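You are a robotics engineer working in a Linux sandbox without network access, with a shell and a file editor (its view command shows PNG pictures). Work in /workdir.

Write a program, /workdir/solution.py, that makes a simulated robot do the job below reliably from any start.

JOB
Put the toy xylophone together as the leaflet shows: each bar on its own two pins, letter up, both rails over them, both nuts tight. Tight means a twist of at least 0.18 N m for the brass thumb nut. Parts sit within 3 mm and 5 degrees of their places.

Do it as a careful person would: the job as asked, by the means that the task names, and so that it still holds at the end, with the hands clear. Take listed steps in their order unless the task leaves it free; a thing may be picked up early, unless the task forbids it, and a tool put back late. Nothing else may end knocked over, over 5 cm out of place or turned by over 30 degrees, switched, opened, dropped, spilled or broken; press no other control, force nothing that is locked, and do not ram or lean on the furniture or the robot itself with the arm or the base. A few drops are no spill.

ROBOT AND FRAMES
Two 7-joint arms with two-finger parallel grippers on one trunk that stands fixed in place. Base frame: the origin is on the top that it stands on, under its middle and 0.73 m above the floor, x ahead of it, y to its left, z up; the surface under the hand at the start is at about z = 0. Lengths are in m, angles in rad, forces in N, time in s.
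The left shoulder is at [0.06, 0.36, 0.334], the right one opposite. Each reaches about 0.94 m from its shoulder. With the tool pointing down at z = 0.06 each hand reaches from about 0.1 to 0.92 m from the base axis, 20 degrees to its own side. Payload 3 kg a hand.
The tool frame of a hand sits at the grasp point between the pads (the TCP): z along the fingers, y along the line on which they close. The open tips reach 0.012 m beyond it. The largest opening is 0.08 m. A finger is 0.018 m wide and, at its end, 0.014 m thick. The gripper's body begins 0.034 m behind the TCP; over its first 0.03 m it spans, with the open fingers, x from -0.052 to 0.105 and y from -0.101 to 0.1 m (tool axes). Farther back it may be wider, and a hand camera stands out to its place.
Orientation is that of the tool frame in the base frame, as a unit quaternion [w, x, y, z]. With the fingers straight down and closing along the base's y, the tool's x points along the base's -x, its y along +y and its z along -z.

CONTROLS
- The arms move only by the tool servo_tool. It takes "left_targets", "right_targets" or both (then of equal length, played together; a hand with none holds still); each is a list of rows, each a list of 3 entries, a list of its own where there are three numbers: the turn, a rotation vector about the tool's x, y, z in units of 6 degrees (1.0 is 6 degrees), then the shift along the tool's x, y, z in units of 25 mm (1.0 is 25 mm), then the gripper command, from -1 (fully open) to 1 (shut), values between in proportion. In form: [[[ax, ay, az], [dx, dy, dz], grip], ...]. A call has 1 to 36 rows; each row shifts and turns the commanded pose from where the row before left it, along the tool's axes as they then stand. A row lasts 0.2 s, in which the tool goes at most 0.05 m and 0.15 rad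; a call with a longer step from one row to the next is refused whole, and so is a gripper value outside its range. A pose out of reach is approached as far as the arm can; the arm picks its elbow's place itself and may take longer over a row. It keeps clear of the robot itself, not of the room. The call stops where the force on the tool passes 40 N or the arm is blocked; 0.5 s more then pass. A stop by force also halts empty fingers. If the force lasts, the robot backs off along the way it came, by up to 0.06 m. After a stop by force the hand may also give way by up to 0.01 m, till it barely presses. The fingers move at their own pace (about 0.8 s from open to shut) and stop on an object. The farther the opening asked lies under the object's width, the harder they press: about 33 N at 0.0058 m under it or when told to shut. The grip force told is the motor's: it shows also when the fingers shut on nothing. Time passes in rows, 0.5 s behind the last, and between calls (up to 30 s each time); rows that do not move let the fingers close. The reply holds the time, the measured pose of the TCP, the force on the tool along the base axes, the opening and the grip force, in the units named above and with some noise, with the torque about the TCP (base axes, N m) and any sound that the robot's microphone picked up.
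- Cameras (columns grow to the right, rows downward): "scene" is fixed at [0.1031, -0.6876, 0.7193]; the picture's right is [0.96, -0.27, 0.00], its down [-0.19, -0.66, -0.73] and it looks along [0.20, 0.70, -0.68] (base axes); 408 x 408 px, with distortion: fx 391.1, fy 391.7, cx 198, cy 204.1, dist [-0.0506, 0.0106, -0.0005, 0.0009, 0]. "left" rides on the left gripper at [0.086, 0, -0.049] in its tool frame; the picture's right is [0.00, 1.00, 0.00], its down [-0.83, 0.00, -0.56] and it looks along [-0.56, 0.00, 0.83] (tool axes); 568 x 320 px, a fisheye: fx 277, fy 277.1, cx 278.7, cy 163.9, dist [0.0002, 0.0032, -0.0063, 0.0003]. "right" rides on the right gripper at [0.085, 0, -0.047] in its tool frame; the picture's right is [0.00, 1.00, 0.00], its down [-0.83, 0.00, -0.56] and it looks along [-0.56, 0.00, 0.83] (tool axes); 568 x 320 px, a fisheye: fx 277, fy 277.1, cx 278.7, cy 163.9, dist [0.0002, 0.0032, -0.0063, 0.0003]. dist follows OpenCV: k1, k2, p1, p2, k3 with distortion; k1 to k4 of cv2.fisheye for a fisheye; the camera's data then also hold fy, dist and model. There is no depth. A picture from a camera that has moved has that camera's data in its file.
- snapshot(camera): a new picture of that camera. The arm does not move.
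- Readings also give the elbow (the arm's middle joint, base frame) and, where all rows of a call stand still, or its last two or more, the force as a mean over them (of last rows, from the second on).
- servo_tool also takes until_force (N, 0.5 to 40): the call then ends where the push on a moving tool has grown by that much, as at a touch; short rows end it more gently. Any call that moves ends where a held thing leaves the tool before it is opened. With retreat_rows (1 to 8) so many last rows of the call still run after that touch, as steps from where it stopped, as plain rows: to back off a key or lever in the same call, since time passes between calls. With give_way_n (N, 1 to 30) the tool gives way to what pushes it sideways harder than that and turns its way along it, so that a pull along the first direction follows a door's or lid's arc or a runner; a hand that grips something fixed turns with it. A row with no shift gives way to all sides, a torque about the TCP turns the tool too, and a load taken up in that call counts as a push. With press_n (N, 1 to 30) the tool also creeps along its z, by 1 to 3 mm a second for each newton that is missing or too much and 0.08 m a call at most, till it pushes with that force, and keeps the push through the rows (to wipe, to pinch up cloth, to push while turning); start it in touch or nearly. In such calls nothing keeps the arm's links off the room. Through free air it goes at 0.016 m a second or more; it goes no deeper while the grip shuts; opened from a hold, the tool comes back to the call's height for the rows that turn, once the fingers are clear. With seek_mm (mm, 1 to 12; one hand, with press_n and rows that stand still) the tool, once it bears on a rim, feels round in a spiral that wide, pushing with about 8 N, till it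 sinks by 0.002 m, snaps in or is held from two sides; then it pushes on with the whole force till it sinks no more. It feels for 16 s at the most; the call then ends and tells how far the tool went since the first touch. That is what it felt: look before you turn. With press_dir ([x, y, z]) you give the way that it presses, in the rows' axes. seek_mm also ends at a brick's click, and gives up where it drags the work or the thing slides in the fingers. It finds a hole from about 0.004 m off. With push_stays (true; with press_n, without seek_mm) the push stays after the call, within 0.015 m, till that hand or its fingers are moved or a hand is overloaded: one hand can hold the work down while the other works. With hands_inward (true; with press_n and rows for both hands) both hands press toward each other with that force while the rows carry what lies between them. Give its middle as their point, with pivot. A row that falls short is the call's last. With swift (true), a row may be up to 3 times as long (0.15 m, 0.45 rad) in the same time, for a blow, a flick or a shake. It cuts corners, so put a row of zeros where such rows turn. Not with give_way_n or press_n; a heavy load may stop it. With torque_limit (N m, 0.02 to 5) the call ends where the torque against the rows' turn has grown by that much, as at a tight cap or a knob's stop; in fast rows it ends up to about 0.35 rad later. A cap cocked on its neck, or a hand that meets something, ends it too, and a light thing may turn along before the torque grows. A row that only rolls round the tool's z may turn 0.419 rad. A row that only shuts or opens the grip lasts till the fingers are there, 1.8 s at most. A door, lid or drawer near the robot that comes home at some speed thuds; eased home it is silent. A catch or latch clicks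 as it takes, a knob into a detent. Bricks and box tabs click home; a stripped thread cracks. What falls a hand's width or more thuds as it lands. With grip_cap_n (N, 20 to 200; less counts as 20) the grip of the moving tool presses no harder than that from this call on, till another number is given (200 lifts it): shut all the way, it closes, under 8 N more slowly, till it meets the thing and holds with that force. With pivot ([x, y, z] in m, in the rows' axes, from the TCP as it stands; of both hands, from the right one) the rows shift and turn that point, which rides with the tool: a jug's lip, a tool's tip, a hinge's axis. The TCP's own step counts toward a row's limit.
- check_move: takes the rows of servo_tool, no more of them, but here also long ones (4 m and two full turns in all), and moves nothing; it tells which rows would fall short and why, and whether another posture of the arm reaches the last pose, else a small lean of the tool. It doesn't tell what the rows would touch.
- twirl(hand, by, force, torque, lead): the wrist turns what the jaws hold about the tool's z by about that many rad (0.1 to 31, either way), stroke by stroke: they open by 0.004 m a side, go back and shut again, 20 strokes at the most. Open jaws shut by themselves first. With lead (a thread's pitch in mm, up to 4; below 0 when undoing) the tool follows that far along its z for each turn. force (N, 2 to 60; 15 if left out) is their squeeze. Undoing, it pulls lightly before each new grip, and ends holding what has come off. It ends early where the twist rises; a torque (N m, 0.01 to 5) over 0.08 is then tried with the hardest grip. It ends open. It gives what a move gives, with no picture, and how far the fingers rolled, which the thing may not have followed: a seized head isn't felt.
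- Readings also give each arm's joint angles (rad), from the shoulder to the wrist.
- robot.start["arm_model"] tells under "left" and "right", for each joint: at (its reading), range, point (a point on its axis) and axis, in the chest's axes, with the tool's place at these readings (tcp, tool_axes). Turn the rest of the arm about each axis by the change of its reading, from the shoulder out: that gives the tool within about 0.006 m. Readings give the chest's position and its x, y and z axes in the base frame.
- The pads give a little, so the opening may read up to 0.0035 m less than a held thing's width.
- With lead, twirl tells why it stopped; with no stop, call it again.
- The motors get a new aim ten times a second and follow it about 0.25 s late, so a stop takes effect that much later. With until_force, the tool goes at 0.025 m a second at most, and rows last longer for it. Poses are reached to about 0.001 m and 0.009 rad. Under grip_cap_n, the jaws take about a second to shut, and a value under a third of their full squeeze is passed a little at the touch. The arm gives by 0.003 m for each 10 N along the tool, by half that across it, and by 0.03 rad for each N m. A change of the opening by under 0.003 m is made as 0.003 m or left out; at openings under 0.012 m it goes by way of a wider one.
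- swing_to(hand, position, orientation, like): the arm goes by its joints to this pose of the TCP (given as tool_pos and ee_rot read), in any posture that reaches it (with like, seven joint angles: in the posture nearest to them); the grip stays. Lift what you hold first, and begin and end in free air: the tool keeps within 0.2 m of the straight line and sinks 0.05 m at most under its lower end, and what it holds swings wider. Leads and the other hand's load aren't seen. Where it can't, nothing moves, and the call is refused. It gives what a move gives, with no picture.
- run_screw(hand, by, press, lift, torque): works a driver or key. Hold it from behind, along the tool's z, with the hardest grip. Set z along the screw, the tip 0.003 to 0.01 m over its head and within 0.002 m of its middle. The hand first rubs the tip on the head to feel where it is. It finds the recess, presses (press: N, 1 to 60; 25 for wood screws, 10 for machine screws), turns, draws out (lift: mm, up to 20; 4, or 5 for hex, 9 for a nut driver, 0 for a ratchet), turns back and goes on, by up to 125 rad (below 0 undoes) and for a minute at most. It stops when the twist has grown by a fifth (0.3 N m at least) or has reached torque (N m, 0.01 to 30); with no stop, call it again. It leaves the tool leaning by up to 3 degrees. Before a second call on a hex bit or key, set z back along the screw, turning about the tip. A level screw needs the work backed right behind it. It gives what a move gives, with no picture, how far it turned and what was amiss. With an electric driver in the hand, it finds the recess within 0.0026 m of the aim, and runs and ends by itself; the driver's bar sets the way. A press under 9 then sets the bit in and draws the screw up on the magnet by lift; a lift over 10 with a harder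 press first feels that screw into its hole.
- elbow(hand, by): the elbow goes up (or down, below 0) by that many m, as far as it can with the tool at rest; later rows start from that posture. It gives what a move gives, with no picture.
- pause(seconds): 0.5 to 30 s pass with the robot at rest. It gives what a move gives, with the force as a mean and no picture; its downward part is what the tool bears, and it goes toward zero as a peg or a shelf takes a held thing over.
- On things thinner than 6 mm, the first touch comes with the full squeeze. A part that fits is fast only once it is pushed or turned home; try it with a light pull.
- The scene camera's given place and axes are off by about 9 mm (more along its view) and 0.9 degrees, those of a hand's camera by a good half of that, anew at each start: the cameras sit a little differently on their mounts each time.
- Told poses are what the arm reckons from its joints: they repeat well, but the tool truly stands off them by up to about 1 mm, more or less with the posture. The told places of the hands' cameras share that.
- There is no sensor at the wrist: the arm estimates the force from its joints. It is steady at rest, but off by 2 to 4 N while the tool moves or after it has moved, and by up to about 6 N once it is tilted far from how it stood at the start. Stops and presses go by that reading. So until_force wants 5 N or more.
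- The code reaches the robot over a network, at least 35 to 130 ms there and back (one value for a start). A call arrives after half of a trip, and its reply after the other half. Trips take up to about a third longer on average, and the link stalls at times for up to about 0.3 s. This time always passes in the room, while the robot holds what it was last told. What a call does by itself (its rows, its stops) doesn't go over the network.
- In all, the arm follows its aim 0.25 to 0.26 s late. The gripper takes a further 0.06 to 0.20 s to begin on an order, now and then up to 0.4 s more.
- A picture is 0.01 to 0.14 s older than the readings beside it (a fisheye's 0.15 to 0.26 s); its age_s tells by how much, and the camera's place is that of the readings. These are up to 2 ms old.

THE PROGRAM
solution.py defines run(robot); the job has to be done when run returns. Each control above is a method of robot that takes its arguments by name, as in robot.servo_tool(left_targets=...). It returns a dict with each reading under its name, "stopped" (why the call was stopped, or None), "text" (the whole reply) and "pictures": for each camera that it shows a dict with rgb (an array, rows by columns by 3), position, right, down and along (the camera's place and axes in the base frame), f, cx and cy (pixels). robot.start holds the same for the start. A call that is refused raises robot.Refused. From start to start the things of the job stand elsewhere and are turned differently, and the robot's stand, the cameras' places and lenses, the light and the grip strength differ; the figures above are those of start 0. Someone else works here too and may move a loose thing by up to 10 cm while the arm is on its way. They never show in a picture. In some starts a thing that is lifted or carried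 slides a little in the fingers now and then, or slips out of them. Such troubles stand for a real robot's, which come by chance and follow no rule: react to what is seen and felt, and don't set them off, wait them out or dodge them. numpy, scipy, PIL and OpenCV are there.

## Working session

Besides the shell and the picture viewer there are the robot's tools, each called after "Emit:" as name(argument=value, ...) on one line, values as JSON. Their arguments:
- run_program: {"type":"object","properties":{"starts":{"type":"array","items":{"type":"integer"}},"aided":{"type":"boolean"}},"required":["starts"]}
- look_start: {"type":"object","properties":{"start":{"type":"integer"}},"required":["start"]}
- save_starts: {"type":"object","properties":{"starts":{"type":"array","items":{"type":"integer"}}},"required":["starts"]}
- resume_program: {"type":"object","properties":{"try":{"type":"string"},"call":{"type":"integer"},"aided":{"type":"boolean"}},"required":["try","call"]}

Start 0 reads:
time: 0.0
left_tool_pos: [0.6187, 0.159, 0.3341]
left_ee_rot: [0.0, 0.0, 1.0, -0.001]
left_wrist_force: [0.0, 0.0, 0.0]
left_wrist_torque: [0.0, 0.0, 0.0]
left_opening: 0.08
left_grasp_force: 0.0
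left_joint angles: [0.267, 0.136, 0.082, 1.89, -0.01, 1.114, 0.353]
left_elbow: [0.178, 0.3209, 0.6358]
right_tool_pos: [0.4526, -0.2452, 0.3292]
right_ee_rot: [-0.001, -0.001, 1.0, 0.0]
right_wrist_force: [0.0, 0.0, 0.0]
right_wrist_torque: [0.0, 0.0, 0.0]
right_opening: 0.08
right_grasp_force: 0.1
right_joint angles: [0.052, -0.428, 0.218, 2.51, 0.103, 1.056, 0.197]
right_elbow: [0.001, -0.3453, 0.6549]
chest position: [0.0001, -0.0001, 0.3339]
chest axes: [[1.0, 0.0, 0.0], [0.0, 1.0, 0.0], [0.0, 0.0, 1.0]]
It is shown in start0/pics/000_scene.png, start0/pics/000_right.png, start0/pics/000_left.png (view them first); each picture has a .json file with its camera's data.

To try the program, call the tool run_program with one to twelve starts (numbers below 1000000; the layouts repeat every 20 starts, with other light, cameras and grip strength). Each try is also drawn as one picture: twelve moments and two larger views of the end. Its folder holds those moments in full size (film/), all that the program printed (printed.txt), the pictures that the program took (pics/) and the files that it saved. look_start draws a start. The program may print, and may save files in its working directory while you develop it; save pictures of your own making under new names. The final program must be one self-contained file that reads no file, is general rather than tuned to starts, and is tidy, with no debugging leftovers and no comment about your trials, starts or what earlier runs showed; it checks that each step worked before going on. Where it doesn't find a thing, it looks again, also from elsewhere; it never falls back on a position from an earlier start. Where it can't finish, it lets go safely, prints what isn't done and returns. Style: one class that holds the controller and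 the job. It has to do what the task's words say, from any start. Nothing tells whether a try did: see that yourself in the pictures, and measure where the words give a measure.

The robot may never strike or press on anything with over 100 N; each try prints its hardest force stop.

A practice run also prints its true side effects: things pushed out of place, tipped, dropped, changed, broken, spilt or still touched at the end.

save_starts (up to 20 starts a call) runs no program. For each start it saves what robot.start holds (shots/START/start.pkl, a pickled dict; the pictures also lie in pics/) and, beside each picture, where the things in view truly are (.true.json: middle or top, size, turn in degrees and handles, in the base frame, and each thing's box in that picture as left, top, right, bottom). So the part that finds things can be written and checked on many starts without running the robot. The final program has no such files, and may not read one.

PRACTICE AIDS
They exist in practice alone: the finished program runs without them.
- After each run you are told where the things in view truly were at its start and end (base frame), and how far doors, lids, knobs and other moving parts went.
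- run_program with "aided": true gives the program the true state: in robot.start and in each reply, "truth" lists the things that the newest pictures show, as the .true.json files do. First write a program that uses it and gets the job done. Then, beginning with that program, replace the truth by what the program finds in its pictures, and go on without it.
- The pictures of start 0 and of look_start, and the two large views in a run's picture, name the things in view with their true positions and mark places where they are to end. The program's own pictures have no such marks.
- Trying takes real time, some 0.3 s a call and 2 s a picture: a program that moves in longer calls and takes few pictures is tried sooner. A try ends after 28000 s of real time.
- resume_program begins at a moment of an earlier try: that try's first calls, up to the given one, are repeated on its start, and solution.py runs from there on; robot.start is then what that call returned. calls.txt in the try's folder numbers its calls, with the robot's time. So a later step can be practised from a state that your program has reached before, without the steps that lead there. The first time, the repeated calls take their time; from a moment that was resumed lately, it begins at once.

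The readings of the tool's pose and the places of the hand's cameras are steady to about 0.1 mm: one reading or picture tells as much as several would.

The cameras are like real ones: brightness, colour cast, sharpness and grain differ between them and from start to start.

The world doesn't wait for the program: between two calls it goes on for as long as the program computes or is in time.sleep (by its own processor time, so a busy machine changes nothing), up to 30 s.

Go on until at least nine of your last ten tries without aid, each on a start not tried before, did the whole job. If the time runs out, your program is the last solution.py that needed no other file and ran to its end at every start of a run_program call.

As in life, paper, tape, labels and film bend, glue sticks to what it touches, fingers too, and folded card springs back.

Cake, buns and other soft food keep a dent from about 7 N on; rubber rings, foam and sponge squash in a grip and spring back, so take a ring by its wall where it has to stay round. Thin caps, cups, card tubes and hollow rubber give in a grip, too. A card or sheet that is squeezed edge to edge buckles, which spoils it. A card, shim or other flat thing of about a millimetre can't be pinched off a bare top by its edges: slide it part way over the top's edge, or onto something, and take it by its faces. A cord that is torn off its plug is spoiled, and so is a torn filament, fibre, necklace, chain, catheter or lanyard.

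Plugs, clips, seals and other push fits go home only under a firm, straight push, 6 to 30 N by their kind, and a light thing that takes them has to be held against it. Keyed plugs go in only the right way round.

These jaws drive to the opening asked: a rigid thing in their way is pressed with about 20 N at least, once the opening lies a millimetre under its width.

```bash
cd /workdir; ls -laR . | head -50; cat start0/pics/*.json; nproc; free -g; python3 -c "import cv2, scipy, numpy; print(cv2.__version__, scipy.__version__, numpy.__version__)"
```

```text
.:
total 16
drwxr-xr-x  4 agent agent 4096 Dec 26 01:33 .
drwxr-xr-x 22 root  root  4096 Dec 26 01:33 ..
drwxr-xr-x  2 agent agent 4096 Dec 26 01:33 pics
drwxr-xr-x  3 agent agent 4096 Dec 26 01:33 start0

./pics:
total 8
drwxr-xr-x 2 agent agent 4096 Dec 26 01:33 .
drwxr-xr-x 4 agent agent 4096 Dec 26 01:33 ..

./start0:
total 12
drwxr-xr-x 3 agent agent 4096 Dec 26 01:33 .
drwxr-xr-x 4 agent agent 4096 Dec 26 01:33 ..
drwxr-xr-x 2 agent agent 4096 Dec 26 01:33 pics

./start0/pics:
total 792
drwxr-xr-x 2 agent agent   4096 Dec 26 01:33 .
drwxr-xr-x 3 agent agent   4096 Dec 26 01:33 ..
-rw-r--r-- 1 agent agent    270 Jan  1  1970 000_left.json
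-rw-r--r-- 1 agent agent 257887 Jan  1  1970 000_left.png
-rw-r--r-- 1 agent agent    273 Jan  1  1970 000_right.json
-rw-r--r-- 1 agent agent 253756 Jan  1  1970 000_right.png
-rw-r--r-- 1 agent agent    278 Jan  1  1970 000_scene.json
-rw-r--r-- 1 agent agent 275330 Jan  1  1970 000_scene.png
{"position": [0.5329, 0.1595, 0.3837], "right": [-0.0, 1.0, -0.0033], "down": [0.8263, 0.0019, 0.5631], "along": [0.5631, -0.0028, -0.8263], "f": 277.0, "cx": 278.7, "cy": 163.9, "fy": 277.1, "dist": [0.0002, 0.0032, -0.0063, 0.0003], "model": "fisheye", "age_s": 0.238}{"position": [0.3676, -0.2454, 0.3767], "right": [-0.0026, 1.0, -0.002], "down": [0.8278, 0.0032, 0.5611], "along": [0.5611, -0.0002, -0.8278], "f": 277.0, "cx": 278.7, "cy": 163.9, "fy": 277.1, "dist": [0.0002, 0.0032, -0.0063, 0.0003], "model": "fisheye", "age_s": 0.202}{"position": [0.1031, -0.6876, 0.7193], "right": [0.9624, -0.2715, 0.0], "down": [-0.1855, -0.6576, -0.7302], "along": [0.1983, 0.7028, -0.6832], "f": 391.1, "cx": 198.0, "cy": 204.1, "fy": 391.7, "dist": [-0.0506, 0.0106, -0.0005, 0.0009, 0], "model": "radial", "age_s": 0.041}2
               total        used        free      shared  buff/cache   available
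Mem:               3           0           3           0           0           3
Swap:              0           0           0
4.12.0 1.16.1 2.3.5
```

View /workdir/start0/pics/000_scene.png

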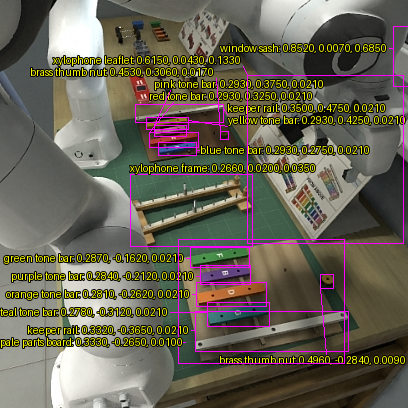

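View /workdir/start0/pics/000_right.png

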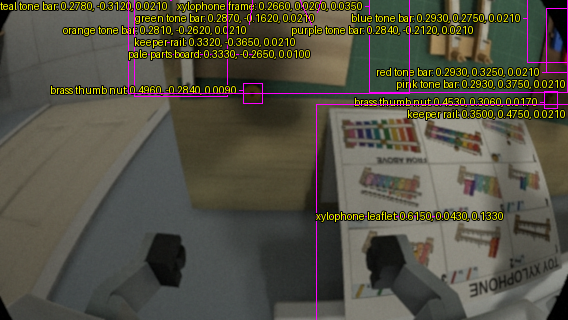

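View /workdir/start0/pics/000_left.png

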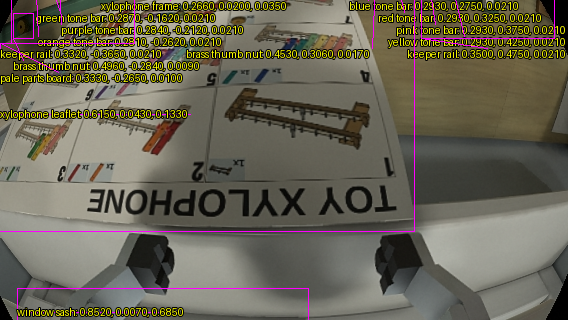

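Emit:
save_starts(starts=[0,1,2,3,4,5,6,7,8,9,10,11,12,13,14,15,16,17,18,19])

```text
shots/0: start.pkl, pics/000_scene.true.json, pics/000_right.true.json, pics/000_left.true.json
shots/1: start.pkl, pics/000_scene.true.json, pics/000_right.true.json, pics/000_left.true.json
shots/2: start.pkl, pics/000_scene.true.json, pics/000_right.true.json, pics/000_left.true.json
shots/3: start.pkl, pics/000_scene.true.json, pics/000_right.true.json, pics/000_left.true.json
shots/4: start.pkl, pics/000_scene.true.json, pics/000_right.true.json, pics/000_left.true.json
shots/5: start.pkl, pics/000_scene.true.json, pics/000_right.true.json, pics/000_left.true.json
shots/6: start.pkl, pics/000_scene.true.json, pics/000_right.true.json, pics/000_left.true.json
shots/7: start.pkl, pics/000_scene.true.json, pics/000_right.true.json, pics/000_left.true.json
shots/8: start.pkl, pics/000_scene.true.json, pics/000_right.true.json, pics/000_left.true.json
shots/9: start.pkl, pics/000_scene.true.json, pics/000_right.true.json, pics/000_left.true.json
shots/10: start.pkl, pics/000_scene.true.json, pics/000_right.true.json, pics/000_left.true.json
shots/11: start.pkl, pics/000_scene.true.json, pics/000_right.true.json, pics/000_left.true.json
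shots/12: start.pkl, pics/000_scene.true.json, pics/000_right.true.json, pics/000_left.true.json
shots/13: start.pkl, pics/000_scene.true.json, pics/000_right.true.json, pics/000_left.true.json
shots/14: start.pkl, pics/000_scene.true.json, pics/000_right.true.json, pics/000_left.true.json
shots/15: start.pkl, pics/000_scene.true.json, pics/000_right.true.json, pics/000_left.true.json
shots/16: start.pkl, pics/000_scene.true.json, pics/000_right.true.json, pics/000_left.true.json
shots/17: start.pkl, pics/000_scene.true.json, pics/000_right.true.json, pics/000_left.true.json
shots/18: start.pkl, pics/000_scene.true.json, pics/000_right.true.json, pics/000_left.true.json
shots/19: start.pkl, pics/000_scene.true.json, pics/000_right.true.json, pics/000_left.true.json
```

```bash
cd /workdir; ls -R shots/0; cat shots/0/pics/000_scene.true.json; python3 -c "
import pickle
d=pickle.load(open('shots/0/start.pkl','rb'))
for k,v in d.items():
    if k=='pictures':
        for c,p in v.items(): print(c,{a:(b if a!='rgb' else b.shape) for a,b in p.items()})
    else: print(k,':',v)
"
```

```text
shots/0:
pics
start.pkl

shots/0/pics:
000_left.json
000_left.png
000_left.true.json
000_right.json
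000_right.png
000_right.true.json
000_scene.json
000_scene.png
000_scene.true.json
{"time_s": 0.0, "things": [{"name": "xylophone frame", "centre": [0.266, 0.02, 0.035], "size": [0.313, 0.16, 0.069], "yaw": 6.0, "tilt": 0, "foot_top_z": [0.0, 0.069], "box": [130, 174, 252, 246]}, {"name": "blue tone bar", "centre": [0.293, 0.275, 0.021], "size": [0.024, 0.115, 0.009], "yaw": -90.0, "tilt": 0, "foot_top_z": [0.016, 0.025], "box": [158, 142, 196, 155]}, {"name": "red tone bar", "centre": [0.293, 0.325, 0.021], "size": [0.024, 0.151, 0.009], "yaw": -90.0, "tilt": 0, "foot_top_z": [0.016, 0.025], "box": [149, 132, 198, 147]}, {"name": "pink tone bar", "centre": [0.293, 0.375, 0.021], "size": [0.024, 0.101, 0.009], "yaw": -90.0, "tilt": 0, "foot_top_z": [0.016, 0.025], "box": [154, 125, 186, 136]}, {"name": "yellow tone bar", "centre": [0.293, 0.425, 0.021], "size": [0.024, 0.137, 0.009], "yaw": -90.0, "tilt": 0, "foot_top_z": [0.016, 0.025], "box": [146, 117, 188, 129]}, {"name": "keeper rail", "centre": [0.35, 0.475, 0.021], "size": [0.31, 0.016, 0.009], "yaw": 0.0, "tilt": 0, "foot_top_z": [0.016, 0.025], "box": [135, 104, 223, 122]}, {"name": "green tone bar", "centre": [0.287, -0.162, 0.021], "size": [0.024, 0.13, 0.009], "yaw": -94.0, "tilt": 0, "foot_top_z": [0.016, 0.025], "box": [190, 247, 249, 267]}, {"name": "purple tone bar", "centre": [0.284, -0.212, 0.021], "size": [0.024, 0.108, 0.009], "yaw": -94.0, "tilt": 0, "foot_top_z": [0.016, 0.025], "box": [200, 265, 250, 284]}, {"name": "orange tone bar", "centre": [0.281, -0.262, 0.021], "size": [0.024, 0.144, 0.009], "yaw": -94.0, "tilt": 0, "foot_top_z": [0.016, 0.025], "box": [196, 282, 266, 306]}, {"name": "teal tone bar", "centre": [0.278, -0.312, 0.021], "size": [0.024, 0.122, 0.009], "yaw": -94.0, "tilt": 0, "foot_top_z":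 [0.016, 0.025], "box": [207, 302, 269, 326]}, {"name": "keeper rail", "centre": [0.332, -0.365, 0.021], "size": [0.31, 0.016, 0.009], "yaw": -4.0, "tilt": 0, "foot_top_z": [0.016, 0.025], "box": [195, 311, 348, 351]}, {"name": "brass thumb nut", "centre": [0.453, 0.306, 0.017], "size": [0.026, 0.026, 0.018], "yaw": 60.0, "tilt": 0, "foot_top_z": [0.008, 0.026], "box": [220, 131, 228, 139]}, {"name": "brass thumb nut", "centre": [0.496, -0.284, 0.009], "size": [0.026, 0.026, 0.018], "yaw": 113.0, "tilt": 0, "foot_top_z": [0.0, 0.018], "box": [320, 274, 333, 288]}, {"name": "xylophone leaflet", "centre": [0.615, 0.043, 0.133], "size": [0.42, 0.193, 0.265], "yaw": -89.0, "tilt": 0, "foot_top_z": [0.0, 0.265], "box": [247, 75, 403, 243]}, {"name": "pale parts board", "centre": [0.333, -0.265, 0.01], "size": [0.25, 0.29, 0.019], "yaw": -94.0, "tilt": 0, "foot_top_z": [0.0, 0.019], "box": [178, 239, 344, 363]}, {"name": "window sash", "centre": [0.852, 0.007, 0.685], "handles": [[0.771, 0.076, 0.685]], "moves": "turns", "axis": [0.0, 0.0, 1.0], "pivot": [0.813, -0.182, 0.685], "now": 0.0, "shut_open": [0.0, 80.0], "box": [393, 26, 411, 86]}]}stopped : None
text : time: 0.0
left_tool_pos: [0.6187, 0.159, 0.3341]
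left_ee_rot: [0.0, 0.0, 1.0, -0.001]
left_wrist_force: [0.0, 0.0, 0.0]
left_wrist_torque: [0.0, 0.0, 0.0]
left_opening: 0.08
left_grasp_force: 0.0
left_joint angles: [0.267, 0.136, 0.082, 1.89, -0.01, 1.114, 0.353]
left_elbow: [0.178, 0.3209, 0.6358]
right_tool_pos: [0.4526, -0.2452, 0.3292]
right_ee_rot: [-0.001, -0.001, 1.0, 0.0]
right_wrist_force: [0.0, 0.0, 0.0]
right_wrist_torque: [0.0, 0.0, 0.0]
right_opening: 0.08
right_grasp_force: 0.1
right_joint angles: [0.052, -0.428, 0.218, 2.51, 0.103, 1.056, 0.197]
right_elbow: [0.001, -0.3453, 0.6549]
chest position: [0.0001, -0.0001, 0.3339]
chest axes: [[1.0, 0.0, 0.0], [0.0, 1.0, 0.0], [0.0, 0.0, 1.0]]
time : 0.0
left_tool_pos : [0.6187, 0.159, 0.3341]
left_ee_rot : [0.0, 0.0, 1.0, -0.001]
left_wrist_force : [0.0, 0.0, 0.0]
left_wrist_torque : [0.0, 0.0, 0.0]
left_opening : 0.08
left_grasp_force : 0.0
left_joint angles : [0.267, 0.136, 0.082, 1.89, -0.01, 1.114, 0.353]
left_elbow : [0.178, 0.3209, 0.6358]
right_tool_pos : [0.4526, -0.2452, 0.3292]
right_ee_rot : [-0.001, -0.001, 1.0, 0.0]
right_wrist_force : [0.0, 0.0, 0.0]
right_wrist_torque : [0.0, 0.0, 0.0]
right_opening : 0.08
right_grasp_force : 0.1
right_joint angles : [0.052, -0.428, 0.218, 2.51, 0.103, 1.056, 0.197]
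right_elbow : [0.001, -0.3453, 0.6549]
chest position : [0.0001, -0.0001, 0.3339]
chest axes : [[1.0, 0.0, 0.0], [0.0, 1.0, 0.0], [0.0, 0.0, 1.0]]
scene {'position': array([ 0.1031, -0.6876,  0.7193]), 'right': array([ 0.9624, -0.2715,  0.    ]), 'down': array([-0.1855, -0.6576, -0.7302]), 'along': array([ 0.1983,  0.7028, -0.6832]), 'f': 391.1, 'cx': 198.0, 'cy': 204.1, 'fy': 391.7, 'dist': array([-0.0506,  0.0106, -0.0005,  0.0009,  0.    ]), 'model': 'radial', 'age_s': 0.041, 'rgb': (408, 408, 3)}
right {'position': array([ 0.3676, -0.2454,  0.3767]), 'right': array([-0.0026,  1.    , -0.002 ]), 'down': array([0.8278, 0.0032, 0.5611]), 'along': array([ 5.611e-01, -2.000e-04, -8.278e-01]), 'f': 277.0, 'cx': 278.7, 'cy': 163.9, 'fy': 277.1, 'dist': array([ 0.0002,  0.0032, -0.0063,  0.0003]), 'model': 'fisheye', 'age_s': 0.202, 'rgb': (320, 568, 3)}
left {'position': array([0.5329, 0.1595, 0.3837]), 'right': array([-0.    ,  1.    , -0.0033]), 'down': array([0.8263, 0.0019, 0.5631]), 'along': array([ 0.5631, -0.0028, -0.8263]), 'f': 277.0, 'cx': 278.7, 'cy': 163.9, 'fy': 277.1, 'dist': array([ 0.0002,  0.0032, -0.0063,  0.0003]), 'model': 'fisheye', 'age_s': 0.238, 'rgb': (320, 568, 3)}
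arm_model : {'left': {'at': [0.26738, 0.13631, 0.08133, 1.89019, -0.011, 1.11422, 0.35221], 'range': [[-2.86234, 2.86234], [-1.72788, 1.72788], [-2.86234, 2.86234], [0.10472, 3.03687], [-2.86234, 2.86234], [-0.57596, 3.12414], [-3.64774, 2.07694]], 'point': [[0.06, 0.36, 0.0], [0.06, 0.36, 0.0], [0.1014, 0.3487, 0.3131], [0.1782, 0.3207, 0.3019], [0.5362, 0.1897, 0.2072], [0.5362, 0.1897, 0.2072], [0.6189, 0.1591, 0.1003]], 'axis': [[0.0, 0.0, -1.0], [0.2642, 0.9645, 0.0], [-0.1311, 0.0359, -0.9907], [0.341, 0.94, -0.011], [-0.8426, 0.3108, 0.4397], [0.3455, 0.9384, -0.0012], [-0.0009, 0.0016, 1.0]], 'slides': [False, False, False, False, False, False, False], 'tcp': [0.6189, 0.159, 0.0003], 'tool_axes': [[-1.0, 0.0006, -0.0009], [0.0006, 1.0, -0.0016], [0.0009, -0.0016, -1.0]]}, 'right': {'at': [0.05236, -0.42778, 0.21729, 2.50909, 0.10315, 1.0554, 0.1974], 'range': [[-2.86234, 2.86234], [-1.72788, 1.72788], [-2.86234, 2.86234], [0.10472, 3.03687], [-2.86234, 2.86234], [-0.57596, 3.12414], [-3.64774, 2.07694]], 'point': [[0.06, -0.36, 0.0], [0.06, -0.36, 0.0], [-0.0709, -0.3669, 0.2876], [0.0013, -0.3453, 0.321], [0.3666, -0.2627, 0.2025], [0.3666, -0.2627, 0.2025], [0.4527, -0.2453, 0.0953]], 'axis': [[0.0, 0.0, 1.0], [-0.0523, 0.9986, 0.0], [-0.4143, -0.0217, 0.9099], [-0.247, 0.9649, -0.0895], [0.852, 0.1723, -0.4944], [-0.1982, 0.9802, 0.0001], [-0.0017, -0.0003, -1.0]], 'slides': [False, False, False, False, False, False, False], 'tcp': [0.4525, -0.2454, -0.0047], 'tool_axes': [[-1.0, -0.0022, 0.0017], [-0.0022, 1.0, -0.0003], [-0.0017, -0.0003, -1.0]]}}
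```

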